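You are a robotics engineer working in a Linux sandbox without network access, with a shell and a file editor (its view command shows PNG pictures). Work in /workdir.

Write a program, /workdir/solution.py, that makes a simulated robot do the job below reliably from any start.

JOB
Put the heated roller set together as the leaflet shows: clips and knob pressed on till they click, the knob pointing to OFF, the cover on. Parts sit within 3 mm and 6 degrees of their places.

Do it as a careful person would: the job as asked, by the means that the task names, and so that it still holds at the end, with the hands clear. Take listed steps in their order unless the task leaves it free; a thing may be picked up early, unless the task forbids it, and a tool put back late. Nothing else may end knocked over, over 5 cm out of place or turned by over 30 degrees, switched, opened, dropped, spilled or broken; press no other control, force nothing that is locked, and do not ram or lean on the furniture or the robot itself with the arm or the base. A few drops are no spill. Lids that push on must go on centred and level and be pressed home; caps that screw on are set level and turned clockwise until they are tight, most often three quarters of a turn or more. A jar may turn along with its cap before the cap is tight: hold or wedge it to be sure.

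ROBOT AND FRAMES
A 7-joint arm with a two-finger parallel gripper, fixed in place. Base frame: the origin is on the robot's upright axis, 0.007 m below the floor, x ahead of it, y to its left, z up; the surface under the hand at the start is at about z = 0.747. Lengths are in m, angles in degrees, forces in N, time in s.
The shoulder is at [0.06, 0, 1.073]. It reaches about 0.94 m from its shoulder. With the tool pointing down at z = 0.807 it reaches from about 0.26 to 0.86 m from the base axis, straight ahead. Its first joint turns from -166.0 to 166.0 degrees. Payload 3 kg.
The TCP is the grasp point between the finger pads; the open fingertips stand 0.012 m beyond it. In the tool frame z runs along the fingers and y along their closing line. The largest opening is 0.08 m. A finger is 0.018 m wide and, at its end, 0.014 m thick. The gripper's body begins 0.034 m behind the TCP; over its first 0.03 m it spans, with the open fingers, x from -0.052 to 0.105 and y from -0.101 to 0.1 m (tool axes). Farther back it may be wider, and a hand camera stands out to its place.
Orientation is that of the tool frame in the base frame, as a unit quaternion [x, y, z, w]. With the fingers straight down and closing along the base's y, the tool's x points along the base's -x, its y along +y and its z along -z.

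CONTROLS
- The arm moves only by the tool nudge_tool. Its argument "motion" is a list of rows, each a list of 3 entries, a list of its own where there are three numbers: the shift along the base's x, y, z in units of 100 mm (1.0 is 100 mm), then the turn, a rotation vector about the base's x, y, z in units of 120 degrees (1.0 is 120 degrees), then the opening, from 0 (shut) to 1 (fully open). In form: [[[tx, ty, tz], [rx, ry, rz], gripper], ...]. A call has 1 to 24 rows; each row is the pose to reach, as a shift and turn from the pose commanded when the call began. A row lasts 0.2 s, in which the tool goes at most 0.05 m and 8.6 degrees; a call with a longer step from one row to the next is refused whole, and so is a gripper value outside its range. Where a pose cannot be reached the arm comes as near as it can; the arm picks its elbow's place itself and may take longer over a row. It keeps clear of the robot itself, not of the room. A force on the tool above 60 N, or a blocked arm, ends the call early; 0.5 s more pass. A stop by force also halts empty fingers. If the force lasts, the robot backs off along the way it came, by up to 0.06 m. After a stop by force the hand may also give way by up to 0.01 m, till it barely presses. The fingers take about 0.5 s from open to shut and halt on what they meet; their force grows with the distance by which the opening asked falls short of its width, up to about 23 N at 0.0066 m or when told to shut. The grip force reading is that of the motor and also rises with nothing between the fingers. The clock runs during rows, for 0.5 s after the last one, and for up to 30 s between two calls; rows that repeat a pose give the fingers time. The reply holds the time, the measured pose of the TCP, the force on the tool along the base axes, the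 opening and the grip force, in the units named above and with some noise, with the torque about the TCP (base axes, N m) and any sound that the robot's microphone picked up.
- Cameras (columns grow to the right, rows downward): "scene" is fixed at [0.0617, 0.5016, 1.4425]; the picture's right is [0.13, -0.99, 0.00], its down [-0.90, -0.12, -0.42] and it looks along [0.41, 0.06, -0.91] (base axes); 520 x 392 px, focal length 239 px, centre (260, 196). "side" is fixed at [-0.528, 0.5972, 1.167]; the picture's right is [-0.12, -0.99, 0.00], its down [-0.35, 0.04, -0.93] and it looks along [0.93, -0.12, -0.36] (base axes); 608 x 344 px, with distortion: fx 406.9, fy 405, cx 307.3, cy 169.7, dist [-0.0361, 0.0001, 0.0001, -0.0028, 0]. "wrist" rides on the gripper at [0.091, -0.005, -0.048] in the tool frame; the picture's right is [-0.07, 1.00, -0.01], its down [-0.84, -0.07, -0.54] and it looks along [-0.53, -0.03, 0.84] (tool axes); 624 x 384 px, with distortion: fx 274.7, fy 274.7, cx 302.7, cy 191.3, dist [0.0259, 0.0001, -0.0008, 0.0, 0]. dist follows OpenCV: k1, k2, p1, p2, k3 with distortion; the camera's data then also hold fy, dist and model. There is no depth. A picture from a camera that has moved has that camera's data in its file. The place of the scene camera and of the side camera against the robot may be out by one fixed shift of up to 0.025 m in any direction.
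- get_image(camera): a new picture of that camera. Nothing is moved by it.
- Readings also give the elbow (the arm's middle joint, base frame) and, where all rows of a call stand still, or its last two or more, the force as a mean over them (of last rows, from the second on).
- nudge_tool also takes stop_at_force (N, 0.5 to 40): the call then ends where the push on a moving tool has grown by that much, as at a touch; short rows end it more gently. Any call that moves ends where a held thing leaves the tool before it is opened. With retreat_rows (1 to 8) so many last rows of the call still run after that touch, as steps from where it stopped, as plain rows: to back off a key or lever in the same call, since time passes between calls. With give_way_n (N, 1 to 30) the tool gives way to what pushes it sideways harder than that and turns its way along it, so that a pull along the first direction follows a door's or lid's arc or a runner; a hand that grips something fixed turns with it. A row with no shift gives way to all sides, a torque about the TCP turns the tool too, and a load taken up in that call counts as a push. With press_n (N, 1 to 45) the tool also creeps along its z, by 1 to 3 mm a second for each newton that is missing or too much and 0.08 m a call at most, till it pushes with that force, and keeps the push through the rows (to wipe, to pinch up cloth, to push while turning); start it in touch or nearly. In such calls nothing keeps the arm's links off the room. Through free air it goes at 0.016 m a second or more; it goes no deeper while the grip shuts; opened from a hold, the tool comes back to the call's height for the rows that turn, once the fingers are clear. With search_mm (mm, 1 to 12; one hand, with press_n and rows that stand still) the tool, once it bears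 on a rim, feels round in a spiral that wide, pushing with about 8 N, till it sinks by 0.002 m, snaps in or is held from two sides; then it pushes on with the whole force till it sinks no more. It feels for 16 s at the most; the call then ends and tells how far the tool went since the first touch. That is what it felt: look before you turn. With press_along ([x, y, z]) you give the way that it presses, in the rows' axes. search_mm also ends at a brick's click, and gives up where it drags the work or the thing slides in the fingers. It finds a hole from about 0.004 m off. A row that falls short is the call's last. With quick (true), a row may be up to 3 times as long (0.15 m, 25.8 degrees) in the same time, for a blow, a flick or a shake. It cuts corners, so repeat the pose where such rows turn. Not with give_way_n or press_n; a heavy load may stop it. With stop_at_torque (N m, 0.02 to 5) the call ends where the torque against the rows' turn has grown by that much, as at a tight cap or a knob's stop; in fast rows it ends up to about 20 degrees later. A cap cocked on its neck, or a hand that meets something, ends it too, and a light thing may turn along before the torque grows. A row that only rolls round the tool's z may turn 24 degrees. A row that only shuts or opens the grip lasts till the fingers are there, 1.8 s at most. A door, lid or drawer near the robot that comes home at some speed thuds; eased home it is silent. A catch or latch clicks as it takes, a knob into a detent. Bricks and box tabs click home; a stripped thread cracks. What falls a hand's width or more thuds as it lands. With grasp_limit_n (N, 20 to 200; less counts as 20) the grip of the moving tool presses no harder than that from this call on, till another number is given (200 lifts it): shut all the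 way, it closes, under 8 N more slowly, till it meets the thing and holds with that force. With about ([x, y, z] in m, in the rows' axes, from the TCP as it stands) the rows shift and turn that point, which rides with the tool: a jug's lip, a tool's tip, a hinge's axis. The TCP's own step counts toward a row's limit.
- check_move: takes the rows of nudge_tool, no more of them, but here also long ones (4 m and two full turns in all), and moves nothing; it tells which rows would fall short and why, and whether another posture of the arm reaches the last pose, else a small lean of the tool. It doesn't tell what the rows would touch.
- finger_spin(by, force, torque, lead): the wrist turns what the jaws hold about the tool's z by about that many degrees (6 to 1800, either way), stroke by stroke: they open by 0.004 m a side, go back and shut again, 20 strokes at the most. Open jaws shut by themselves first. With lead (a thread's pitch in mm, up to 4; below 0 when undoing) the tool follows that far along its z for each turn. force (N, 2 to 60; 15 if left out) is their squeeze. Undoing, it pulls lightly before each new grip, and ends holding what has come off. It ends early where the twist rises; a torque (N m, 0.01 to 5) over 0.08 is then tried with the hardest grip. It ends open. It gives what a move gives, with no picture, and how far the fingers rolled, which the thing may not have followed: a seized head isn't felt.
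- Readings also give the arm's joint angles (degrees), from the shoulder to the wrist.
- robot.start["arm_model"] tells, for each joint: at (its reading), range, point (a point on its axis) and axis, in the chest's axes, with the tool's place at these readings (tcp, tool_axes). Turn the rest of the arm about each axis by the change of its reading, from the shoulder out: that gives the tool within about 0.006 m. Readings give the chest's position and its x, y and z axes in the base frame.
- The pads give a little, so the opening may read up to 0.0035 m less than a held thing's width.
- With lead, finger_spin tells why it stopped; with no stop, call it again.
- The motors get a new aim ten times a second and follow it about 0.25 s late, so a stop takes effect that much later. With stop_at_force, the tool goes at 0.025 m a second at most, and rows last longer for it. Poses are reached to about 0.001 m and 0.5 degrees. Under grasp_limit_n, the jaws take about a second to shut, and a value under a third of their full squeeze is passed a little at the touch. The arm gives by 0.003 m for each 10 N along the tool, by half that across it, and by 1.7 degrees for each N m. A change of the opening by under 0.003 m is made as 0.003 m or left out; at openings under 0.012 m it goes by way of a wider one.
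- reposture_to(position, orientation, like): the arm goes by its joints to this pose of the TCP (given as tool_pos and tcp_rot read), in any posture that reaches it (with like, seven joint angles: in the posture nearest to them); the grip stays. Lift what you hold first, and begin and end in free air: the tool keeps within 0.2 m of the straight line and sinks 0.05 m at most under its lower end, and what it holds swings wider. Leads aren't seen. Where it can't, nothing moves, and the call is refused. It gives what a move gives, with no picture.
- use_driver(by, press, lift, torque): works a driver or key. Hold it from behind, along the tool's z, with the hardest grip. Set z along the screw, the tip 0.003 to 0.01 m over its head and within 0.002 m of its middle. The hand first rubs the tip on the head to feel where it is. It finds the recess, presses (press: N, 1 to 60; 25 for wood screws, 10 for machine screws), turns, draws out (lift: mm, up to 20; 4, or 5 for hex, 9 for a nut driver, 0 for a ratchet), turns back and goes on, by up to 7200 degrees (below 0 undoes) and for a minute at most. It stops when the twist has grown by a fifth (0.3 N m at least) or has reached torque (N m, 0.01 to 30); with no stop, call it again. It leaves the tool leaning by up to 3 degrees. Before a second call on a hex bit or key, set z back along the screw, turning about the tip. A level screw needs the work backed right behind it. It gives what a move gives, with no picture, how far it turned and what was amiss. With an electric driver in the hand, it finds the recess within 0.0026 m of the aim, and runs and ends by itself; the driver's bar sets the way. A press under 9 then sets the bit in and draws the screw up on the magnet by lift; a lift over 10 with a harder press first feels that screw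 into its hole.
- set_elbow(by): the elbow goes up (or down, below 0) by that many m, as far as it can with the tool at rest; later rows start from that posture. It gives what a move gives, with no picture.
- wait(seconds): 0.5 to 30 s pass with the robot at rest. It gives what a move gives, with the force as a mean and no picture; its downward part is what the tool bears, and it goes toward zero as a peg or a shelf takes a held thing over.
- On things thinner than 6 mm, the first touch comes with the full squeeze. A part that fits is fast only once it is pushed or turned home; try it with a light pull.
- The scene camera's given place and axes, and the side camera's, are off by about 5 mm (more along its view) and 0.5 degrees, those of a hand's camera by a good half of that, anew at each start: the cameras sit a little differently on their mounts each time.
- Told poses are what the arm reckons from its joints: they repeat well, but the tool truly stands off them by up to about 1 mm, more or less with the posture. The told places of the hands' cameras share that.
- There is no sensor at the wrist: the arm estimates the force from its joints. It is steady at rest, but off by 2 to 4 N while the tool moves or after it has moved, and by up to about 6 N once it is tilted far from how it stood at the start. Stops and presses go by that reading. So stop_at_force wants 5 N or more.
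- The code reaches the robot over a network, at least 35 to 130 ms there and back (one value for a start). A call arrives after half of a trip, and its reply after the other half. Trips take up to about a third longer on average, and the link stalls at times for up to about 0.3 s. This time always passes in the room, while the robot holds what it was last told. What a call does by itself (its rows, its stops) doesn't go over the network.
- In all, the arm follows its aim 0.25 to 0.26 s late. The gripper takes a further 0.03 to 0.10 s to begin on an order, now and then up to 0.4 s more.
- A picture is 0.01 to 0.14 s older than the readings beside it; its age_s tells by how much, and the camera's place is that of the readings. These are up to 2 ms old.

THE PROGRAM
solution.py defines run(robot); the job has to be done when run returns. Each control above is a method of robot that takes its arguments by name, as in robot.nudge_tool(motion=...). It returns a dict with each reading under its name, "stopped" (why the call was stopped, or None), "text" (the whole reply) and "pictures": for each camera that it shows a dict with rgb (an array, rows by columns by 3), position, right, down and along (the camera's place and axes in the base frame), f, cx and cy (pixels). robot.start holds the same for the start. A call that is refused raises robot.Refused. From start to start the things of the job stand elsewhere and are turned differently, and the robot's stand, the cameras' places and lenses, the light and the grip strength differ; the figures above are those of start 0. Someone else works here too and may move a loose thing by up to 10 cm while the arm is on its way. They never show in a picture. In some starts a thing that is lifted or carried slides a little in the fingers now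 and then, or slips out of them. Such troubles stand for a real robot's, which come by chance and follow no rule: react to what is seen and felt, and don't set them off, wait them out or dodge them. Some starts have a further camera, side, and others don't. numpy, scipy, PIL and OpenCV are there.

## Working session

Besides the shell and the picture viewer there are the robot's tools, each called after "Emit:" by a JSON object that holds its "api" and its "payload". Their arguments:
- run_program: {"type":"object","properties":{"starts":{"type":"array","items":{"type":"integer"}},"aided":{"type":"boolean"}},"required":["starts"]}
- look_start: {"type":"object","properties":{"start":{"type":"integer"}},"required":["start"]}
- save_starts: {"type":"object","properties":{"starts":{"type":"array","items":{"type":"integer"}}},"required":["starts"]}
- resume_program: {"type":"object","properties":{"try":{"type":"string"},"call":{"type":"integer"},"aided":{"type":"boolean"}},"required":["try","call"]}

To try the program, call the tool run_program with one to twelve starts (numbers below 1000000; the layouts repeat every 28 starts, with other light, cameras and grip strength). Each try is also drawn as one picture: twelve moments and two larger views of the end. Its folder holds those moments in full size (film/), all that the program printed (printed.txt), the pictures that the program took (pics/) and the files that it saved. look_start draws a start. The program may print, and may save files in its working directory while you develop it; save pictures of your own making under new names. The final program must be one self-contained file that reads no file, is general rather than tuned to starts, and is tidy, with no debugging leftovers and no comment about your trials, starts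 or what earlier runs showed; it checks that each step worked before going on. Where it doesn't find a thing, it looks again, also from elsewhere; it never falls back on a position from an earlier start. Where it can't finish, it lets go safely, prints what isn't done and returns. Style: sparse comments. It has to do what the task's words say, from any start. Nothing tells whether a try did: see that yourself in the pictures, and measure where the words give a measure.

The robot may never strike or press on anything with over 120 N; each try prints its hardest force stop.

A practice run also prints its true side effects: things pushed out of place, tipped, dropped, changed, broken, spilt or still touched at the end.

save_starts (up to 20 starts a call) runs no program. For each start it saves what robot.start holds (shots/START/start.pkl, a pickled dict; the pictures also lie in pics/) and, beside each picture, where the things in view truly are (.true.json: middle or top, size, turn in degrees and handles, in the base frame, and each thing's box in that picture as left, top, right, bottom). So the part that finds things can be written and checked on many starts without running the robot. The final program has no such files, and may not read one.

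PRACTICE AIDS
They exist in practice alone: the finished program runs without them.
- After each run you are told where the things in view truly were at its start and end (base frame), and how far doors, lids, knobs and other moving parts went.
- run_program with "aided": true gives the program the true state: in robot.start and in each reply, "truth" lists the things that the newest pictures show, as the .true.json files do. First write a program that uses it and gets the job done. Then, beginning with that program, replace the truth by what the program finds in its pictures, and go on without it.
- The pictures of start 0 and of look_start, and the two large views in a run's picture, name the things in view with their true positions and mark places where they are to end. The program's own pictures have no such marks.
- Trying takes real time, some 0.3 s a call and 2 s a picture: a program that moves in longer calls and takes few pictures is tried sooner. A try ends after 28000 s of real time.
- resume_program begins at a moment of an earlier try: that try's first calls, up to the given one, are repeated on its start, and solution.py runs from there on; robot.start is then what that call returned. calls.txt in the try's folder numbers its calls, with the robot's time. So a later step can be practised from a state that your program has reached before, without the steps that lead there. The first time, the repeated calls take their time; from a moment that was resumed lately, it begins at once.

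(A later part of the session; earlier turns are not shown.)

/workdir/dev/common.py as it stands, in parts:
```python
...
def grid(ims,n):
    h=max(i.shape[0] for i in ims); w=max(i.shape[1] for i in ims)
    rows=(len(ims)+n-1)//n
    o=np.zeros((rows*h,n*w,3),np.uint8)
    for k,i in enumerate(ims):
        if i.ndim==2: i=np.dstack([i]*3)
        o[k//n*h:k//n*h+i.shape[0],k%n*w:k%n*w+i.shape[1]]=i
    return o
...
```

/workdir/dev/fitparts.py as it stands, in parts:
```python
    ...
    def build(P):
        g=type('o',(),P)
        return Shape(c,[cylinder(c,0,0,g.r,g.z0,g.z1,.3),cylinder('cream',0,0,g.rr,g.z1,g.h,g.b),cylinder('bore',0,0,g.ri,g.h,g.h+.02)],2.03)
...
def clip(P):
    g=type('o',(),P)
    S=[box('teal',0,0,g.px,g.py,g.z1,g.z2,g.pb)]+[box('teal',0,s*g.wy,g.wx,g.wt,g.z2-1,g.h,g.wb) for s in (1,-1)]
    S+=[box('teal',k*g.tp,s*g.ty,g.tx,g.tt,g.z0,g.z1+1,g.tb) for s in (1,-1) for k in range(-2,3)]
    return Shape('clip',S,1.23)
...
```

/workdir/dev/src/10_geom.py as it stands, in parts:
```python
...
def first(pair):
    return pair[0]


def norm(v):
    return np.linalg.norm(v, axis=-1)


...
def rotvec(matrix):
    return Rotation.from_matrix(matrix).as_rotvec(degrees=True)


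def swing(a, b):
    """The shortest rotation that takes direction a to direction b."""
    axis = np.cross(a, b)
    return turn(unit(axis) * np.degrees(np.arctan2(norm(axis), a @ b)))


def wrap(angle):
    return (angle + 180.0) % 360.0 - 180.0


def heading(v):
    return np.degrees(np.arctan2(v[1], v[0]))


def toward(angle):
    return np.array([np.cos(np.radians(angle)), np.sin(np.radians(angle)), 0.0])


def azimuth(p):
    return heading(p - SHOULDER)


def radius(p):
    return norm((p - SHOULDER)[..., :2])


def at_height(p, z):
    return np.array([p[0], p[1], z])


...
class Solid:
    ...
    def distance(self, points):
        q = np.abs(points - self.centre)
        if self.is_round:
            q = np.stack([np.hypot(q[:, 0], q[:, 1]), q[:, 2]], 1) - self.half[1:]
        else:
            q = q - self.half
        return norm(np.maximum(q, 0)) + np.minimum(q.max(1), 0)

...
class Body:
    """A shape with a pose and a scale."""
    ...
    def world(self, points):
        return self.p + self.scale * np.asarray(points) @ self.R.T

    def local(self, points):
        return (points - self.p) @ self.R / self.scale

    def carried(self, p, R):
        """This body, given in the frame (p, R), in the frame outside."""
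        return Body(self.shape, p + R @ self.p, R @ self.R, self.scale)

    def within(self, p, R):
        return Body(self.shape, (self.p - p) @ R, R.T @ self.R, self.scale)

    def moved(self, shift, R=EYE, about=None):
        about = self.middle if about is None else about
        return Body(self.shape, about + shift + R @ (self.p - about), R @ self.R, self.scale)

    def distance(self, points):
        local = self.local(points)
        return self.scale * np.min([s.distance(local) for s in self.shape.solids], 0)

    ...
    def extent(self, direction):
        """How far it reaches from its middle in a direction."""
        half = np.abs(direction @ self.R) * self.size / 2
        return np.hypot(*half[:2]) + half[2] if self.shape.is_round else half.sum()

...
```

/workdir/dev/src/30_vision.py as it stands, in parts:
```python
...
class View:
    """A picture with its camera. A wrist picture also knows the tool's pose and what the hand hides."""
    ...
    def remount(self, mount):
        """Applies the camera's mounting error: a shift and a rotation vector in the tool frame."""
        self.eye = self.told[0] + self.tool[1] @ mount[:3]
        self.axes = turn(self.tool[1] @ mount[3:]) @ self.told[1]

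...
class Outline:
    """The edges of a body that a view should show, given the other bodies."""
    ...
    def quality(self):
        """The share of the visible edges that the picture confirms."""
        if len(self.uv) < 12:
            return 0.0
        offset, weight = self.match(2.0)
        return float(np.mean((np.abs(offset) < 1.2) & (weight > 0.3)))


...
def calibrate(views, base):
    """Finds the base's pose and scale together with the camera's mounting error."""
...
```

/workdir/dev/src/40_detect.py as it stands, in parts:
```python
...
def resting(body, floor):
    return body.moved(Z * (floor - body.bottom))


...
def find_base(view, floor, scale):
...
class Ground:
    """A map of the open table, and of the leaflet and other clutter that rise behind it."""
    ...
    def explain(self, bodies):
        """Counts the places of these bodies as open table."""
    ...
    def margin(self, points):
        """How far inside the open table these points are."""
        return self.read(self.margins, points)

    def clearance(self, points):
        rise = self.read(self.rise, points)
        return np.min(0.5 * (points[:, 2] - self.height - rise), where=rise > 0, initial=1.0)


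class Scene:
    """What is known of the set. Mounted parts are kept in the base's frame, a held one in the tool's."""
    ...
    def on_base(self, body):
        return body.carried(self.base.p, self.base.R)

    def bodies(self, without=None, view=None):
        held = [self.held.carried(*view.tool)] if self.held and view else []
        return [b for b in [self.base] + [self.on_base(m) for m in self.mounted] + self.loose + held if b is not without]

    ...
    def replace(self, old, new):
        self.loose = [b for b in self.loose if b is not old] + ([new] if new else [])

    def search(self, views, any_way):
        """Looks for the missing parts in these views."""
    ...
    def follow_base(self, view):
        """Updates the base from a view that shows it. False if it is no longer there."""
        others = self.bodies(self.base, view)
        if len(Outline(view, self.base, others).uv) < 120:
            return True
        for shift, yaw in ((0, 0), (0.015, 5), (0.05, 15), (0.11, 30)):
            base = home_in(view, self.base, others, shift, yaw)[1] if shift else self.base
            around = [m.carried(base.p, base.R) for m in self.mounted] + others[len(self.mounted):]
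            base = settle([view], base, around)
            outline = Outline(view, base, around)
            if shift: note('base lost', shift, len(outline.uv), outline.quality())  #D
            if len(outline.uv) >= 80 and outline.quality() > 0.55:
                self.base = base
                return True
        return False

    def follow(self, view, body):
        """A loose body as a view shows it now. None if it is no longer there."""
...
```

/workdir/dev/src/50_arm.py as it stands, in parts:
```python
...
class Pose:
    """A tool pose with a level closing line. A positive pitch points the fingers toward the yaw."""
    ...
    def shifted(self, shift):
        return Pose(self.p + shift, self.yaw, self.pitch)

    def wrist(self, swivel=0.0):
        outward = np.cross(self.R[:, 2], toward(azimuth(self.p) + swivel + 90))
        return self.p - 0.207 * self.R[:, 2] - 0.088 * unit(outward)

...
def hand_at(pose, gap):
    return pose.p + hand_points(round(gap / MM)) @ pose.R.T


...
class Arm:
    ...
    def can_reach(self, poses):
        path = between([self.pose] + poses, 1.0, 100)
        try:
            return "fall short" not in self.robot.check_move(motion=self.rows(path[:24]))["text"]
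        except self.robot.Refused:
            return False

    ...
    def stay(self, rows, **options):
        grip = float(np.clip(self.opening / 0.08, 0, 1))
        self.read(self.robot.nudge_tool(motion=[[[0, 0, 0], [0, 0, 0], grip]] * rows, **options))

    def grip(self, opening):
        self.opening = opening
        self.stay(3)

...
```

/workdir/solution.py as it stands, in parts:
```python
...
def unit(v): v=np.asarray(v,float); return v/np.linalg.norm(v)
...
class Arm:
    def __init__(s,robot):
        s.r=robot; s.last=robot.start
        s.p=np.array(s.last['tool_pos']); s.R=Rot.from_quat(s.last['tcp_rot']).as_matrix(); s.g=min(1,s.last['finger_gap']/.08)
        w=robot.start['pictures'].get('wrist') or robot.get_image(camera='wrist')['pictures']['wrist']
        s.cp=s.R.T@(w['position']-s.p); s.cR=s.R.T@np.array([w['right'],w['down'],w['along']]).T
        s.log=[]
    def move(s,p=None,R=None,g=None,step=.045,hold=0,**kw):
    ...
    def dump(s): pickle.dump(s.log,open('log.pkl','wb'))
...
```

View /workdir/tmp/a.png

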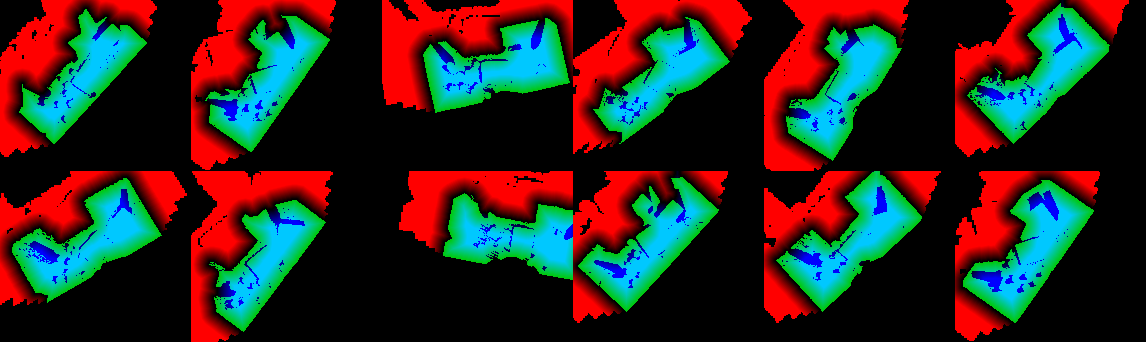

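```bash
cd /workdir/dev && cat > src/60_plan.py <<'E'
# ---------------------------------------------------------------- planning

CRUISE = 0.125
INNER_RADIUS = 0.68
GRIP_DEPTH = {CLIP: -4.0, KNOB: -3.0, COVER: 4.0}
LYING_GRIP = {CLIP: 18.0, KNOB: 13.0}


def lowest(pose, gap, held=None):
    return min(hand_at(pose, gap)[:, 2].min(), held.carried(pose.p, pose.R).bottom if held else 9.0)


def grips(body):
    """Points to grip a body at, each with the tool's yaw and the width between the pads."""
    shape, axis = body.shape, body.R[:, 2]
    if abs(axis[2]) < 0.7:
        point = body.world(Z * LYING_GRIP.get(shape, 45.0) * MM)
        ways = [(point, heading(axis) + a) for a in (0, 180)] + [(body.middle, heading(axis) + a) for a in (90, 270)]
    else:
        depth = GRIP_DEPTH.get(shape, 6.0) if axis[2] > 0 else 15.0
        point = body.middle + np.sign(axis[2]) * axis * (body.size[2] / 2 - depth * MM)
        ways = [(point, heading(body.R[:, 0]) + a) for a in range(0, 360, 15 if shape.is_round else 180)]
    return [(p, yaw, 2 * (shape.solids[0].half[1] * body.scale if shape is COVER else body.extent(toward(yaw + 90))))
            for p, yaw in ways]


def bringing(held, goal, spin):
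    """The tool pose that stands a held body upright at a goal, turned by `spin` against it."""
    pitch = np.degrees(np.arctan2(-held.R[0, 2], -held.R[2, 2]))
    yaw = heading(goal.R[:, 0]) + spin - heading(Pose(goal.p, 0, pitch).R @ held.R[:, 0])
    return Pose(goal.p - Pose(goal.p, yaw, pitch).R @ held.p, yaw, pitch)


class Planner:
    """Chooses poses that are in reach and clear of everything. Options are tuples that begin with a cost."""

    def __init__(self, scene):
        self.scene = scene

    def cost(self, pose, gap, bodies):
        if not pose.reachable:
            return np.inf
        room = min(clearance(pose.shifted(Z * up), gap, bodies, self.scene.ground) for up in (0, 0.03)) / MM
        stretch = max(0, norm(pose.wrist() - SHOULDER) - 0.69) / MM
        return np.inf if room < 1 else 25 / room + abs(pose.twist - 20) / 70 + stretch / 5

    def picks(self, body):
        """Options of cost, pose, opening and width."""
        others, options = self.scene.bodies(body), []
        for point, yaw, width in grips(body):
            outward = np.cos(np.radians(yaw - azimuth(point)))
            leans = [0] + [20, 25, 30] * bool(body.tilt > 45)
            if radius(point) > 0.75 and (abs(outward) > 0.8 or not body.spins):
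                leans += [np.sign(outward) * lean for lean in (8, 15, 22, 28, 34)]
            for pitch in leans:
                pose = Pose(point, yaw, pitch)
                pose = pose.shifted(Z * max(0, body.bottom + 0.002 - lowest(pose, width)))
                for spare, risk in ((0.016, 0), (0.009, 2), (0.005, 6)):
                    cost = self.cost(pose, width + spare, others)
                    options.append((cost + risk + abs(pitch) / 6, pose, width + spare, width))
                    if cost < 6:
                        break
        return sorted((o for o in options if o[0] < np.inf), key=first)

    def seatings(self, held, width, goal, others):
        """Options of cost, pose and spin that put a held body on its seat."""
        options = []
        for spin in range(0, 360, 360 if held.shape is KNOB else 15 if held.shape.is_round else 180):
            pose = bringing(held, goal, spin)
            if abs(pose.pitch) < 24:
                options.append((self.cost(pose, width + 0.004, others) + abs(pose.pitch) / 6, pose, spin))
        return sorted((o for o in options if o[0] < np.inf), key=first)

    def spots(self, body, others):
        """Free places on the table in easy reach, the best first."""
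        ground = self.scene.ground
        points = ground.grid[::3, ::3].reshape(-1, 3)
        points = points[(np.abs(radius(points) - 0.55) < 0.18) & (ground.margin(points) > 0.04)]
        size = norm(body.size[:2]) / 2
        edge = ground.margin(points) - size
        room = np.min([b.distance(points) for b in others], 0) - size
        cost = (0.3 / np.clip(room, 0.01, 0.13) + 0.3 / np.clip(edge, 0.01, 0.1) + 4 * norm(points - body.p)
                + 25 * np.maximum(np.abs(radius(points) - 0.5) - 0.05, 0))
        order = np.argsort(cost)
        return points[order[(room[order] > 0.02) & (edge[order] > 0.02)]]

    def rests(self, body, held, width, pitch, others):
        """Options of cost and pose that set a held body down on the table with the tool at this pitch."""
        options = []
        for rank, spot in enumerate(self.spots(body, others)[:60]):
            for twist in (0, -20, 20) if pitch < -40 else range(-90, 181, 30):
                pose = Pose(spot, azimuth(spot) + twist, pitch)
                down = held.carried(pose.p, pose.R)
                if abs(down.R[2, 2]) < 0.7 and pitch > -40 and down.R[:, 2] @ toward(azimuth(spot)) > -0.8:
                    continue
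                pose = pose.shifted(Z * (spot[2] - min(down.bottom, lowest(pose, width) - 0.002)))
                options.append((self.cost(pose, width + 0.016, others) + 0.3 * rank, pose))
            if sum(o[0] < 8 for o in options) >= 6:
                break
        return sorted((o for o in options if o[0] < np.inf), key=first)

    def puts(self, body, held, width, goal, pitch, others):
        return self.seatings(held, width, goal, others) if pitch is None else self.rests(body, held, width, pitch, others)

    def transfers(self, body, goal):
        """Yields a pick, its opening and width, a put and its pitch, which is None for a put on the goal.

        The goal comes first, then tipping a lying part up, then just moving it to an easier place."""
        picks, others = self.picks(body), self.scene.bodies(body)
        tipping = [o for o in picks if body.tilt > 45 and o[1].pitch >= 20
                   and (body.tilt > 135 or body.R[:, 2] @ toward(o[1].yaw) < -0.7)]
        for kind, choice in (("seat", picks * bool(body.tilt < 45)), ("tip", tipping), ("move", picks)):
            for _, pose, opening, width in choice[:8]:
                pitch = {"seat": None, "tip": -55.0, "move": pose.pitch}[kind]
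                for put in self.puts(body, body.within(pose.p, pose.R), width, goal, pitch, others)[:2]:
                    yield pose, opening, width, put[1], pitch

    def above(self, pose, held=None):
        """The pose raised until the hand and its load pass over everything."""
        level = max([self.scene.ground.height + CRUISE] + [b.top + 0.025 for b in self.scene.bodies()])
        return pose.shifted(Z * max(0, level - lowest(pose, 0.04, held)))

    def route(self, start, goal, held=None):
        """Up, over and along to above the goal. Long ways and turns keep away from the back of the table."""
        ends = [self.above(start, held), self.above(goal, held)]
        if norm(ends[1].p[:2] - ends[0].p[:2]) < 0.12 and abs(goal.yaw - start.yaw) < 30:
            return ends
        a, b = (q.shifted(toward(azimuth(q.p)) * min(0, INNER_RADIUS - radius(q.p))) for q in ends)
        middle = (a.p + b.p) / 2
        middle += toward(azimuth(middle)) * max(0, 0.38 - radius(middle))
        return [ends[0], a, Pose(middle, (a.yaw + b.yaw) / 2), b, ends[1]]


E
cat > src/70_job.py <<'E'
# ---------------------------------------------------------------- the job

STEPS = ([(ROLLERS[c], (x, y, DECK_TOP)) for colour in ("pink", "blue", "yellow") for c, x, y in POSTS if c == colour]
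         + [(CLIP, (x, y, BODY_TOP)) for x, y in BAYS] + [(KNOB, (*SHAFT, COLLAR_TOP)), (COVER, (0, 26, BODY_TOP))])
ENTRY = {CLIP: RAIL_TOP, KNOB: SHAFT_TOP, COVER: DECK_TOP + 62}


class Unfinished(Exception):
    pass


class Job:
    def __init__(self, robot):
        self.robot, self.arm = robot, Arm(robot)
        self.scene = self.planner = None

    def first_sight(self):
        arm = self.arm
        facing = azimuth(arm.p)
        for turned in (None, 0, 25, -25, 50, -50):
            if turned is not None:
                arm.move(Pose(SHOULDER + 0.4 * toward(facing + turned), facing + turned, -5))
            base = (find_base(arm.view(), 0.74, 0.97)
                    or find_base(View(self.robot.get_image(camera="scene")["pictures"]["scene"]), 0.74, 0.97))
            if base:
                return base
        raise Unfinished("the base was not found")

    def sweep(self, base, offset=0.0):
        """Pictures of the whole table, from a near and a far arc."""
        views = []
        for r, angles in ((0.38, (-36, 0, 36)), (0.6, (42, 22, 2, -18, -36))):
            for angle in azimuth(base.p) + offset + np.array(angles):
                self.arm.move(Pose(SHOULDER + r * toward(angle), angle + 3 * offset, -10))
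                views.append(self.arm.view())
        return views

    def survey(self):
        """Finds the base, calibrates the wrist camera on it and finds the loose parts."""
        arm = self.arm
        for _ in range(3):
            arm.opening = 0.08
            base = self.first_sight()
            views = self.sweep(base)
            high = sorted(views, key=lambda v: -len(Outline(v, base).uv))[:4]
            base = find_base(high[0], 0.74, 0.97) or base
            base, arm.mount, quality = calibrate(high, base)
            note('coarse', base, base.scale, arm.mount, quality)  #D
            if quality < 0.5:
                continue
            facing, close = azimuth(base.p), []
            centre = base.p + Z * 0.155 - toward(facing) * max(0, radius(base.p) - 0.66)
            for yaw, pitch, back in ((150, -15, 0), (75, 0, 0.04), (-75, -15, 0), (0, -25, 0), (0, 15, 0.08)):
                arm.move(Pose(centre - back * toward(facing + yaw), facing + yaw, pitch))
                close.append(arm.view())
            base, arm.mount, quality = calibrate(close + high[:3], base)
            note('fine', base, base.scale, arm.mount, quality)  #D
            if quality > 0.5:
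                break
            arm.move(Pose(SHOULDER + 0.5 * toward(facing), facing))
        else:
            raise Unfinished("the base could not be measured")
        for view in views:
            view.remount(arm.mount)
        self.scene = Scene(base, Ground(views, base))
        self.planner = Planner(self.scene)
        self.scene.search(views, any_way=False)
        self.scene.search(views, any_way=True)
        self.scene.ground.explain(self.scene.loose)

    def travel(self, goal):
        return self.arm.move(*self.planner.route(self.arm.pose, goal, self.scene.held))

    def look(self):
        """Takes a picture and brings the scene up to date with it."""
        scene, view = self.scene, self.arm.view()
        if not scene.follow_base(view):
            raise Unfinished("base lost")
        if scene.held:
            self.measure_held(view)
        for body in list(scene.loose):
            scene.replace(body, scene.follow(view, body))
        scene.search([view], any_way=True)
        keep(view, scene)  #D
        return view

    def measure_held(self, view):
        scene = self.scene
        p, R = view.tool
        body = fit([view], scene.held.carried(p, R), scene.bodies(), [0.002, 0.0005, 0.002], [0.3, 3, 0.3], R, p,
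                   reaches=(8.0, 5.0, 3.0, 2.0))
        held = body.within(p, R)
        note('held', (held.p - scene.held.p) / MM, rotvec(held.R @ scene.held.R.T), Outline(view, body, scene.bodies()).quality())  #D
        scene.held = held

    def nearest(self, shape, point):
        return min((b for b in self.scene.loose if b.shape is shape), key=lambda b: norm(b.middle - point), default=None)

    def plan(self, body, goal):
        for pick, opening, width, put, pitch in self.planner.transfers(body, goal):
            held = body.within(pick.p, pick.R)
            way = self.planner.route(self.arm.pose, pick) + [pick] + self.planner.route(pick, put, held) + [put]
            if self.arm.can_reach(way):
                note('plan', body.shape.name, body, pick, round((opening - width) / MM), put, pitch)  #D
                return pick, opening, width, pitch
            note('out of reach', pick, put)  #D
        raise Unfinished(f"there is no safe way to take the {body.shape.name}")

    def holds(self, width):
        return -0.006 < self.arm.gap - width < 0.003

    def pick(self, body, pose, opening, width):
        arm, scene = self.arm, self.scene
        arm.move(self.planner.above(arm.pose))
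        arm.opening = 0.08
        if not self.travel(pose):
            return False
        self.look()
        seen = self.nearest(body.shape, body.middle)
        if not seen or norm(seen.middle - body.middle) > 0.006:
            return False
        turned = 0 if body.spins else rotvec(seen.R @ body.R.T)[2]
        pose = Pose(seen.world(body.local(pose.p)), pose.yaw + turned, pose.pitch)
        arm.grip(opening)
        if not (arm.move(pose.shifted(Z * 0.035), step=0.02) and arm.move(pose, step=0.004, stop_at_force=7)):
            return False
        arm.grip(0)
        note('gripped', round((arm.gap - width) / MM, 1), (arm.p - pose.p) / MM, arm.force)  #D
        if not self.holds(width):
            arm.grip(opening)
            return False
        scene.replace(seen, None)
        held = seen.within(arm.p, arm.R)
        scene.held = held.moved(-Y * held.middle[1])
        arm.move(arm.pose.shifted(Z * 0.02), step=0.01)
        return True

    def release(self, opening):
        arm, scene = self.arm, self.scene
        body, scene.held = scene.held.carried(arm.p, arm.R), None
        arm.grip(opening)
        return body

    def set_down(self, width, pitch):
        arm, scene = self.arm, self.scene
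        pose = self.planner.rests(scene.held.carried(arm.p, arm.R), scene.held, width, pitch, scene.bodies())[0][1]
        self.travel(pose)
        self.look()
        arm.move(pose.shifted(Z * 0.012), step=0.02)
        arm.move(pose, step=0.003, stop_at_force=6)
        body = self.release(width + 0.014)
        up = body.R[2] * (np.abs(body.R[2]) == np.abs(body.R[2]).max())
        scene.loose.append(resting(body.moved(0 * Z, swing(body.R @ unit(up), Z)), scene.ground.height))

    def insert(self, width, seat):
        arm, scene = self.arm, self.scene
        shape = seat.shape
        lead = ENTRY.get(shape, POST_TOP) * MM * seat.scale - seat.p[2]
        _, pose, spin = self.planner.seatings(scene.held, width, scene.on_base(seat), scene.bodies())[0]
        self.travel(pose)
        for _ in range(3):
            self.look()
            pose = bringing(scene.held, scene.on_base(seat), spin)
            hover = pose.shifted(Z * (lead + 0.008))
            off = norm(hover.p - arm.p)
            arm.move(hover, step=0.02)
            if off < 0.002:
                break
        note('hover', (arm.p - hover.p) / MM)  #D
        arm.move(pose, step=0.003, stop_at_force=8)
        note('inserted', (arm.p - pose.p) / MM, arm.force, sound(arm.text))  #D
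        self.release(width + 0.004)
        scene.mounted.append(seat)
        if shape in (CLIP, KNOB):
            goal = scene.on_base(seat)
            top = Pose(at_height(goal.middle, goal.top + 0.012), pose.yaw)
            arm.move(top.shifted(Z * 0.018))
            arm.grip(0)
            arm.move(top.shifted(Z * -0.003), step=0.002, stop_at_force=6)
            note('touch', (arm.p - top.p) / MM, arm.force, sound(arm.text))  #D
            for force in (12, 20, 30, 38, 45):
                arm.stay(4, press_n=force)
                note('press', force, (arm.p - top.p) / MM, arm.force, sound(arm.text))  #D
        arm.move(self.planner.above(arm.pose), step=0.02)
        return True

    def mount(self, shape, place):
        seat = Body(shape, np.array(place) * MM * self.scene.base.scale, EYE, self.scene.base.scale)
        for _ in range(6):
            body = self.nearest(shape, self.arm.p)
            pose, opening, width, pitch = self.plan(body, self.scene.on_base(seat))
            if not self.pick(body, pose, opening, width):
                continue
            if pitch is not None:
                self.set_down(width, pitch)
            elif self.insert(width, seat):
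                return
        raise Unfinished(f"the {shape.name} could not be put on")


def run(robot):
    job = Job(robot)
    try:
        job.survey()
        for shape, place in STEPS:
            job.mount(shape, place)
    except Unfinished as trouble:
        print("Not done:", trouble)
E
cat > wrap.py <<'E'


# ---- dev wrapper
import pickle, time, re, traceback
LOG, NOTES, KEPT = [], [], []
def _fmt(x):
    if isinstance(x, Body): return 'B(%.4f %.4f %.4f t%.0f y%.0f)' % (*x.middle, x.tilt, heading(x.R[:, 0]))
    if isinstance(x, Pose): return 'P(r%.2f az%.0f z%.3f tw%.0f p%.0f)' % (radius(x.p), azimuth(x.p), x.p[2], x.twist, x.pitch)
    if isinstance(x, np.ndarray): return '[' + ' '.join(('%.1f' if np.abs(x).max() > .02 and len(x) < 6 else '%.3f') % v for v in x) + ']'
    if isinstance(x, (float, np.floating)): return '%.3g' % x
    return str(x)
def note(*a): NOTES.append('%d ' % len(LOG) + ' '.join(map(_fmt, a)))
def sound(t): return ' '.join(l for l in t.split('\n') if re.search('click|thud|sound|crack', l))[:100]
def keep(view, scene): KEPT.append((len(LOG), view.eye, view.axes, [(b.shape.name, b.p, b.R, b.scale) for b in scene.bodies(view=view)], bool(scene.held)))
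class _Proxy:
    def __init__(s, r): s.r, s.start, s.Refused = r, r.start, r.Refused
    def __getattr__(s, n):
        def f(**k):
            try: out = getattr(s.r, n)(**k)
            except s.r.Refused as e: note('REFUSED', n, e); raise
            LOG.append((n, k, {**out, 'pictures': {c: {**p, 'rgb': cv2.imencode('.png', p['rgb'])[1]} for c, p in out.get('pictures', {}).items()}}))
            if n != 'get_image' and re.search('thud|crack|left the|slid', out['text']): note('HEARD', sound(out['text']), out.get('stopped'))
            return out
        return f
_run = run
def run(robot):
    t0 = time.time(); c0 = time.process_time()
    try: _run(_Proxy(robot))
    except Exception: print(traceback.format_exc()[-900:])
    note('real %.0f cpu %.0f' % (time.time() - t0, time.process_time() - c0))
    open('notes.txt', 'w').write('\n'.join(NOTES) + '\n')
    pickle.dump((robot.start, LOG, KEPT), open('log.pkl', 'wb'))
E
cat > build.sh <<'E'
#!/bin/bash
# build.sh [final] [extra.py]
cd /workdir/dev
if [ "$1" = final ]; then cat src/*.py | grep -v '#D$' > ../solution.py; else cat src/*.py $1 wrap.py > ../solution.py; fi
python -m py_compile ../solution.py && wc -l ../solution.py
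E
chmod +x build.sh; ./build.sh; df -h /workdir | tail -1
```

```text
1222 ../solution.py
/dev/vda        252G  2.1G   80G   3% /
```

Emit:
{"api": "run_program", "payload": {"starts": [6], "aided": true}}

```text
start 6: the program ran to its end; ended at 646 s after 420 calls; force stops 0; side effects: none; picture: runs/011_start6/film.png
truly, at the start (base frame, m): plum roller base middle [0.544, 0.378, 0.785], turned 150.0 degrees; pink set roller middle [0.127, 0.695, 0.777], turned -29.0 degrees; blue set roller middle [0.113, 0.623, 0.777], turned 27.0 degrees; pink set roller middle [0.251, 0.492, 0.777], turned -9.0 degrees; pink set roller middle [0.184, 0.552, 0.777], turned 3.0 degrees; yellow set roller middle [0.304, 0.575, 0.777], turned 27.0 degrees; blue set roller middle [0.239, 0.626, 0.777], turned 77.0 degrees; yellow set roller middle [0.367, 0.269, 0.777], turned 119.0 degrees; blue set roller middle [0.256, 0.691, 0.777], turned -48.0 degrees; yellow set roller middle [0.3, 0.823, 0.777], turned -94.0 degrees; clear roller cover middle [0.722, 0.105, 0.795], turned 116.0 degrees; teal claw clip middle [0.469, 0.068, 0.758], turned -31.0 degrees; teal claw clip middle [0.482, 0.214, 0.758], turned -77.0 degrees; teal claw clip middle [0.614, -0.065, 0.758], turned 90.0 degrees; teal claw clip middle [0.419, 0.192, 0.758], turned 107.0 degrees; cream heat knob middle [0.346, 0.332, 0.756], turned 67.0 degrees
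truly, at the end (base frame, m): plum roller base middle [0.545, 0.379, 0.785], turned 150.0 degrees; pink set roller middle [0.448, 0.376, 0.812], turned -30.0 degrees; blue set roller middle [0.508, 0.403, 0.812], turned -18.0 degrees; pink set roller middle [0.59, 0.294, 0.812], turned -54.0 degrees; pink set roller middle [0.496, 0.349, 0.812], turned -26.0 degrees; yellow set roller middle [0.546, 0.381, 0.812], turned -66.0 degrees; blue set roller middle [0.543, 0.322, 0.812], turned 2.0 degrees; yellow set roller middle [0.622, 0.337, 0.812], turned 74.0 degrees; blue set roller middle [0.584, 0.359, 0.812], turned -78.0 degrees; yellow set roller middle [0.47, 0.425, 0.812], turned 14.0 degrees; clear roller cover middle [0.722, 0.105, 0.795], turned 116.0 degrees; teal claw clip middle [0.583, 0.431, 0.792], turned -31.0 degrees; teal claw clip middle [0.655, 0.389, 0.792], turned 151.0 degrees; teal claw clip middle [0.548, 0.451, 0.792], turned 149.0 degrees; teal claw clip middle [0.619, 0.41, 0.792], turned -30.0 degrees; cream heat knob middle [0.498, 0.478, 0.786], turned 150.0 degrees
8, in run
    job.mount(shape, place)
    ~~~~~~~~~^^^^^^^^^^^^^^
  File "solution.py", line 1173, in mount
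    pose, opening, width, pitch = self.plan(body, self.scene.on_base(seat))
                                  ~~~~~~~~~^^^^^^^^^^^^^^^^^^^^^^^^^^^^^^^^
  File "solution.py", line 1082, in plan
    for pick, opening, width, put, pitch in self.planner.transfers(body, goal):
                                            ~~~~~~~~~~~~~~~~~~~~~~^^^^^^^^^^^^
  File "solution.py", line 958, in transfers
    picks, others = self.picks(body), self.scene.bodies(body)
                    ~~~~~~~~~~^^^^^^
  File "solution.py", line 899, in picks
    for point, yaw, width in grips(body):
                             ~~~~~^^^^^^
  File "solution.py", line 864, in grips
    shape, axis = body.shape, body.R[:, 2]
                  ^^^^^^^^^^
AttributeError: 'NoneType' object has no attribute 'shape'
```

```bash
cd /workdir/runs/011_start6 && wc -l notes.txt && head -60 notes.txt && echo ... && tail -75 notes.txt
```

```text
186 notes.txt
17 coarse B(0.5448 0.3766 0.7907 t0 y150) 0.937 [0.001 -0.003 0.001 0.019 -0.115 0.295] 0.81
28 fine B(0.5443 0.3791 0.7859 t0 y150) 0.938 [-0.000 -0.001 0.005 0.038 -0.144 0.200] 0.817
28 found cover 2.11 B(0.7219 0.1058 0.7958 t0 y116)
28 found clip 2.57 B(0.4199 0.1930 0.7588 t90 y106)
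28 found clip 2.46 B(0.4830 0.2148 0.7588 t90 y-77)
28 found clip 2.45 B(0.4706 0.0689 0.7588 t90 y-32)
28 found clip 2.42 B(0.6137 -0.0648 0.7588 t90 y89)
28 found pink roller 2.63 B(0.2511 0.4933 0.7777 t0 y0)
28 found pink roller 2.62 B(0.1841 0.5535 0.7777 t0 y0)
28 found pink roller 2.32 B(0.1265 0.6981 0.7777 t0 y0)
28 found blue roller 2.63 B(0.1124 0.6256 0.7777 t0 y0)
28 found blue roller 2.49 B(0.2391 0.6277 0.7777 t0 y0)
28 found blue roller 2.48 B(0.2562 0.6935 0.7777 t0 y0)
28 found yellow roller 2.44 B(0.3002 0.8270 0.7777 t0 y-0)
28 found yellow roller 2.42 B(0.3036 0.5769 0.7777 t0 y0)
28 found yellow roller 2.31 B(0.3682 0.2702 0.7777 t0 y-0)
28 found knob 2.38 B(0.3453 0.3322 0.7564 t0 y67)
29 plan pink roller B(0.2511 0.4933 0.7777 t0 y0) P(r0.53 az69 z0.801 tw21 p0) 16 P(r0.61 az29 z0.836 tw16 p-0) None
36 gripped -0.4 [-0.3 0.0 -0.3] [-0.9 1.3 0.7]
39 held [1.7 0.1 -0.4] [0.1 0.7 -0.0] 0.894
41 held [0.1 -0.2 0.0] [0.1 -0.2 -0.0] 0.892
42 hover [0.1 -0.7 -0.2]
43 inserted [-0.4 -0.4 0.2] [0.0 -0.2 1.8] 
46 plan pink roller B(0.1837 0.5528 0.7777 t0 y-0) P(r0.57 az77 z0.801 tw13 p0) 16 P(r0.56 az39 z0.836 tw21 p-0) None
53 gripped 0 [0.5 -0.1 0.2] [-1.6 0.9 -1.4]
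56 held [0.6 -0.2 -1.4] [0.1 -1.1 0.0] 0.877
58 held [1.3 -0.1 1.0] [0.0 2.0 -0.0] 0.918
59 hover [-0.6 0.5 0.1]
60 halt stopped in row 6: the force on the tool changed by as much as was asked; the commanded pose now lies on the row's line, as far along as the tool got [0.5 -0.1 36.3] [1.5 -1.4 2.8]
60 inserted [0.5 -0.1 36.3] [1.5 -1.4 2.8] 
63 plan pink roller B(0.1260 0.6966 0.7777 t0 y-0) P(r0.70 az85 z0.801 tw20 p0) 16 P(r0.54 az44 z0.836 tw61 p-0) None
70 gripped -1 [0.3 -0.2 1.0] [0.8 1.2 2.8]
73 held [1.8 -0.4 -0.2] [-0.1 1.2 0.0] 0.966
75 held [-0.3 0.4 0.2] [-0.2 0.0 0.0] 0.966
76 hover [0.5 0.3 -0.1]
77 inserted [0.0 -0.7 -0.4] [1.2 0.9 1.4] 
80 plan blue roller B(0.2388 0.6263 0.7777 t0 y-0) P(r0.65 az74 z0.801 tw16 p0) 16 P(r0.58 az34 z0.836 tw-19 p-0) None
87 gripped -0.9 [-0.2 -0.2 -0.1] [-1.0 0.5 0.9]
90 held [0.3 -0.2 -1.4] [0.1 -1.4 0.0] 0.923
92 held [0.4 -0.3 -0.9] [0.1 -0.9 0.0] 0.924
93 hover [-0.3 0.1 -0.2]
94 halt stopped in row 14: the force on the tool changed by as much as was asked; the commanded pose now lies on the row's line, as far along as the tool got [-0.7 -0.6 12.6] [-3.7 -2.0 1.6]
94 inserted [-0.7 -0.6 12.6] [-3.7 -2.0 1.6] 
97 plan blue roller B(0.2558 0.6919 0.7777 t0 y0) P(r0.72 az74 z0.801 tw16 p0) 16 P(r0.63 az34 z0.836 tw25 p-0) None
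104 gripped -0.9 [-0.5 -0.3 -0.3] [0.6 1.2 0.4]
107 held [1.9 0.7 -0.6] [-0.1 0.9 0.0] 0.887
109 held [0.4 -0.1 -0.5] [-0.1 -0.6 -0.0] 0.943
110 hover [-0.1 -0.1 0.2]
111 halt stopped in row 6: the force on the tool changed by as much as was asked; the commanded pose now lies on the row's line, as far along as the tool got [-0.8 -0.8 35.8] [0.6 0.5 1.2]
111 inserted [-0.8 -0.8 35.8] [0.6 0.5 1.2] 
114 plan blue roller B(0.1127 0.6235 0.7777 t0 y-0) P(r0.63 az85 z0.801 tw20 p0) 16 P(r0.60 az42 z0.836 tw18 p0) None
121 gripped -0.6 [-0.1 -0.0 0.0] [1.1 1.4 1.1]
124 held [0.8 0.2 -1.4] [0.0 -1.4 0.0] 0.928
126 held [0.1 -0.2 -0.7] [0.1 -0.7 -0.0] 0.91
127 hover [0.4 0.3 -0.1]
128 halt stopped in row 14: the force on the tool changed by as much as was asked; the commanded pose now lies on the row's line, as far along as the tool got [-0.7 -1.1 10.8] [-1.3 -0.5 -1.0]
128 inserted [-0.7 -1.1 10.8] [-1.3 -0.5 -1.0] 
131 plan yellow roller B(0.3682 0.2702 0.7777 t0 y-0) P(r0.41 az41 z0.801 tw19 p0) 16 P(r0.65 az31 z0.836 tw-16 p-0) None
138 gripped 0.1 [-0.2 0.5 -0.6] [0.3 -0.1 0.7]
141 held [-0.3 -0.4 -0.3] [0.0 -0.8 -0.0] 0.803
...
274 held [-0.9 -0.3 0.2] [0.1 -1.0 -0.1] 0.701
276 held [1.5 0.0 -0.7] [-0.0 1.6 0.0] 0.733
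277 hover [0.1 0.2 -0.1]
278 inserted [-0.3 -0.3 0.8] [0.0 -0.8 1.7] 
282 halt stopped in row 11: the force on the tool changed by as much as was asked; the commanded pose now lies on the row's line, as far along as the tool got [0.0 0.2 3.5] [0.6 0.2 1.4]
282 touch [0.0 0.2 0.5] [0.6 0.2 1.4] 
283 press 12 [0.4 0.5 0.0] [-2.8 -2.3 11.7] 
284 press 20 [0.1 0.6 -1.0] [-6.3 -4.5 20.0] 
285 press 30 [0.1 0.6 -1.3] [-10.2 -7.6 29.3] 
286 press 38 [0.2 0.6 -1.5] [-12.6 -8.3 37.9] 
287 press 45 [0.1 0.7 -1.8] [-15.5 -10.5 45.3] 
288 halt None [-0.8 0.3 -24.1] [-0.9 0.1 -0.1]
289 plan clip B(0.4706 0.0689 0.7588 t90 y-32) P(r0.42 az9 z0.765 tw48 p20) 16 P(r0.54 az66 z0.769 tw20 p-55) -55
296 gripped -0.5 [0.4 0.6 -0.3] [0.3 0.5 2.1]
299 held [-0.0 -0.2 0.2] [0.0 -0.3 -0.0] 0.818
303 plan clip B(0.2800 0.4834 0.7648 t0 y-4) P(r0.53 az66 z0.785 tw-70 p0) 16 P(r0.68 az40 z0.814 tw-70 p0) None
310 gripped -1 [-0.4 -0.6 -0.1] [0.1 -0.3 1.6]
313 held [1.4 0.2 -1.5] [-0.1 0.7 0.1] 0.946
315 held [-0.4 -0.1 0.7] [0.0 -0.4 0.0] 0.75
316 hover [0.3 -0.1 -0.3]
317 inserted [-0.7 0.1 1.0] [-0.4 -0.2 5.1] 
321 halt stopped in row 11: the force on the tool changed by as much as was asked; the commanded pose now lies on the row's line, as far along as the tool got [0.4 -0.2 3.6] [0.8 -0.4 2.3]
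321 touch [0.4 -0.2 0.6] [0.8 -0.4 2.3] 
322 press 12 [0.5 -0.0 0.1] [-0.4 -1.7 12.0] 
323 press 20 [0.2 0.3 -1.1] [-3.0 -3.6 18.0] 
324 press 30 [0.3 0.3 -1.4] [-8.3 -6.6 29.1] 
325 press 38 [0.4 0.3 -1.6] [-12.1 -9.7 38.6] 
326 press 45 [0.5 0.3 -1.8] [-15.1 -12.2 46.1] 
327 halt None [-0.6 -0.7 -23.8] [1.5 0.7 0.4]
328 out of reach P(r0.56 az-7 z0.765 tw186 p20) P(r0.54 az66 z0.769 tw20 p-55)
329 out of reach P(r0.56 az-7 z0.765 tw186 p20) P(r0.54 az66 z0.769 tw0 p-55)
330 out of reach P(r0.56 az-7 z0.766 tw186 p25) P(r0.54 az66 z0.768 tw20 p-55)
331 out of reach P(r0.56 az-7 z0.766 tw186 p25) P(r0.54 az66 z0.768 tw0 p-55)
332 out of reach P(r0.56 az-7 z0.770 tw186 p30) P(r0.54 az66 z0.768 tw20 p-55)
333 out of reach P(r0.56 az-7 z0.770 tw186 p30) P(r0.54 az66 z0.768 tw0 p-55)
334 out of reach P(r0.56 az-7 z0.763 tw6 p0) P(r0.46 az20 z0.763 tw150 p0)
335 out of reach P(r0.56 az-7 z0.763 tw6 p0) P(r0.47 az12 z0.763 tw150 p0)
336 plan clip B(0.6137 -0.0648 0.7588 t90 y89) P(r0.56 az-7 z0.763 tw96 p0) 16 P(r0.46 az20 z0.763 tw-60 p0) 0
343 gripped -0.8 [0.2 -0.1 0.4] [1.5 0.3 0.7]
347 held [-1.2 -0.3 0.0] [0.0 -0.9 -0.0] 0.938
351 plan clip B(0.4915 0.1586 0.7588 t90 y-40) P(r0.46 az20 z0.765 tw30 p20) 16 P(r0.54 az66 z0.769 tw20 p-55) -55
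358 gripped -0.2 [-0.6 -0.2 0.2] [2.2 -2.6 0.7]
361 held [1.0 0.1 -0.1] [0.0 0.2 -0.0] 0.97
365 plan clip B(0.2788 0.4842 0.7648 t0 y-4) P(r0.53 az66 z0.785 tw-70 p0) 16 P(r0.66 az43 z0.814 tw107 p0) None
372 gripped -1 [-0.8 -0.1 0.5] [0.4 0.4 0.4]
376 held [-0.4 -0.1 -0.2] [0.1 -0.9 -0.1] 0.734
378 held [-0.5 0.1 0.1] [0.0 -0.5 -0.0] 0.795
379 hover [-0.3 -0.0 -0.2]
380 inserted [-0.4 0.6 0.5] [-2.6 -0.1 2.3] 
384 halt stopped in row 11: the force on the tool changed by as much as was asked; the commanded pose now lies on the row's line, as far along as the tool got [0.4 0.1 3.7] [-0.3 0.8 1.4]
384 touch [0.4 0.1 0.7] [-0.3 0.8 1.4] 
385 press 12 [0.6 -0.3 -0.8] [-2.7 -2.6 10.5] 
386 press 20 [0.6 -0.2 -1.1] [-5.6 -5.2 20.2] 
387 press 30 [0.7 -0.1 -1.5] [-8.7 -8.5 30.1] 
388 press 38 [0.7 0.0 -1.7] [-9.2 -11.2 37.6] 
389 press 45 [0.7 0.1 -1.9] [-11.9 -13.9 45.7] 
390 halt None [-1.0 -0.2 -22.5] [0.5 0.1 1.0]
391 plan knob B(0.3446 0.3333 0.7564 t0 y66) P(r0.44 az50 z0.767 tw107 p0) 16 P(r0.65 az47 z0.798 tw192 p0) None
398 gripped -0.9 [0.5 -0.3 -0.3] [0.4 0.2 1.9]
401 held [-0.7 0.0 0.3] [-0.0 0.2 -0.0] 1
403 held [-0.2 -0.0 0.7] [0.0 -0.2 0.0] 0.969
404 hover [-0.2 0.3 -0.3]
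405 inserted [-0.1 -0.7 0.1] [-0.4 -0.7 1.5] 
409 halt stopped in row 11: the force on the tool changed by as much as was asked; the commanded pose now lies on the row's line, as far along as the tool got [0.5 0.6 3.9] [0.9 0.5 2.1]
409 touch [0.5 0.6 0.9] [0.9 0.5 2.1] 
410 press 12 [1.0 0.0 0.6] [0.3 -1.7 11.4] 
411 press 20 [1.0 0.0 0.5] [-1.6 -3.6 21.5] 
412 press 30 [1.0 0.1 0.4] [-3.7 -6.4 29.7] 
413 press 38 [1.0 0.1 0.3] [-5.9 -9.2 38.2] 
414 press 45 [1.2 -0.2 -0.4] [-8.1 -12.7 44.5] 
415 halt None [-1.4 0.1 -21.0] [-0.4 0.3 -0.8]
416 out of reach P(r0.67 az9 z0.839 tw107 p0) P(r0.59 az37 z0.868 tw-67 p-0)
417 plan cover B(0.7219 0.1058 0.7958 t0 y116) P(r0.67 az9 z0.839 tw107 p0) 16 P(r0.59 az37 z0.868 tw113 p-0) None
420 lost cover 1.28 0.31 B(0.7219 0.1058 0.7958 t0 y116)
420 real 529 cpu 62
```

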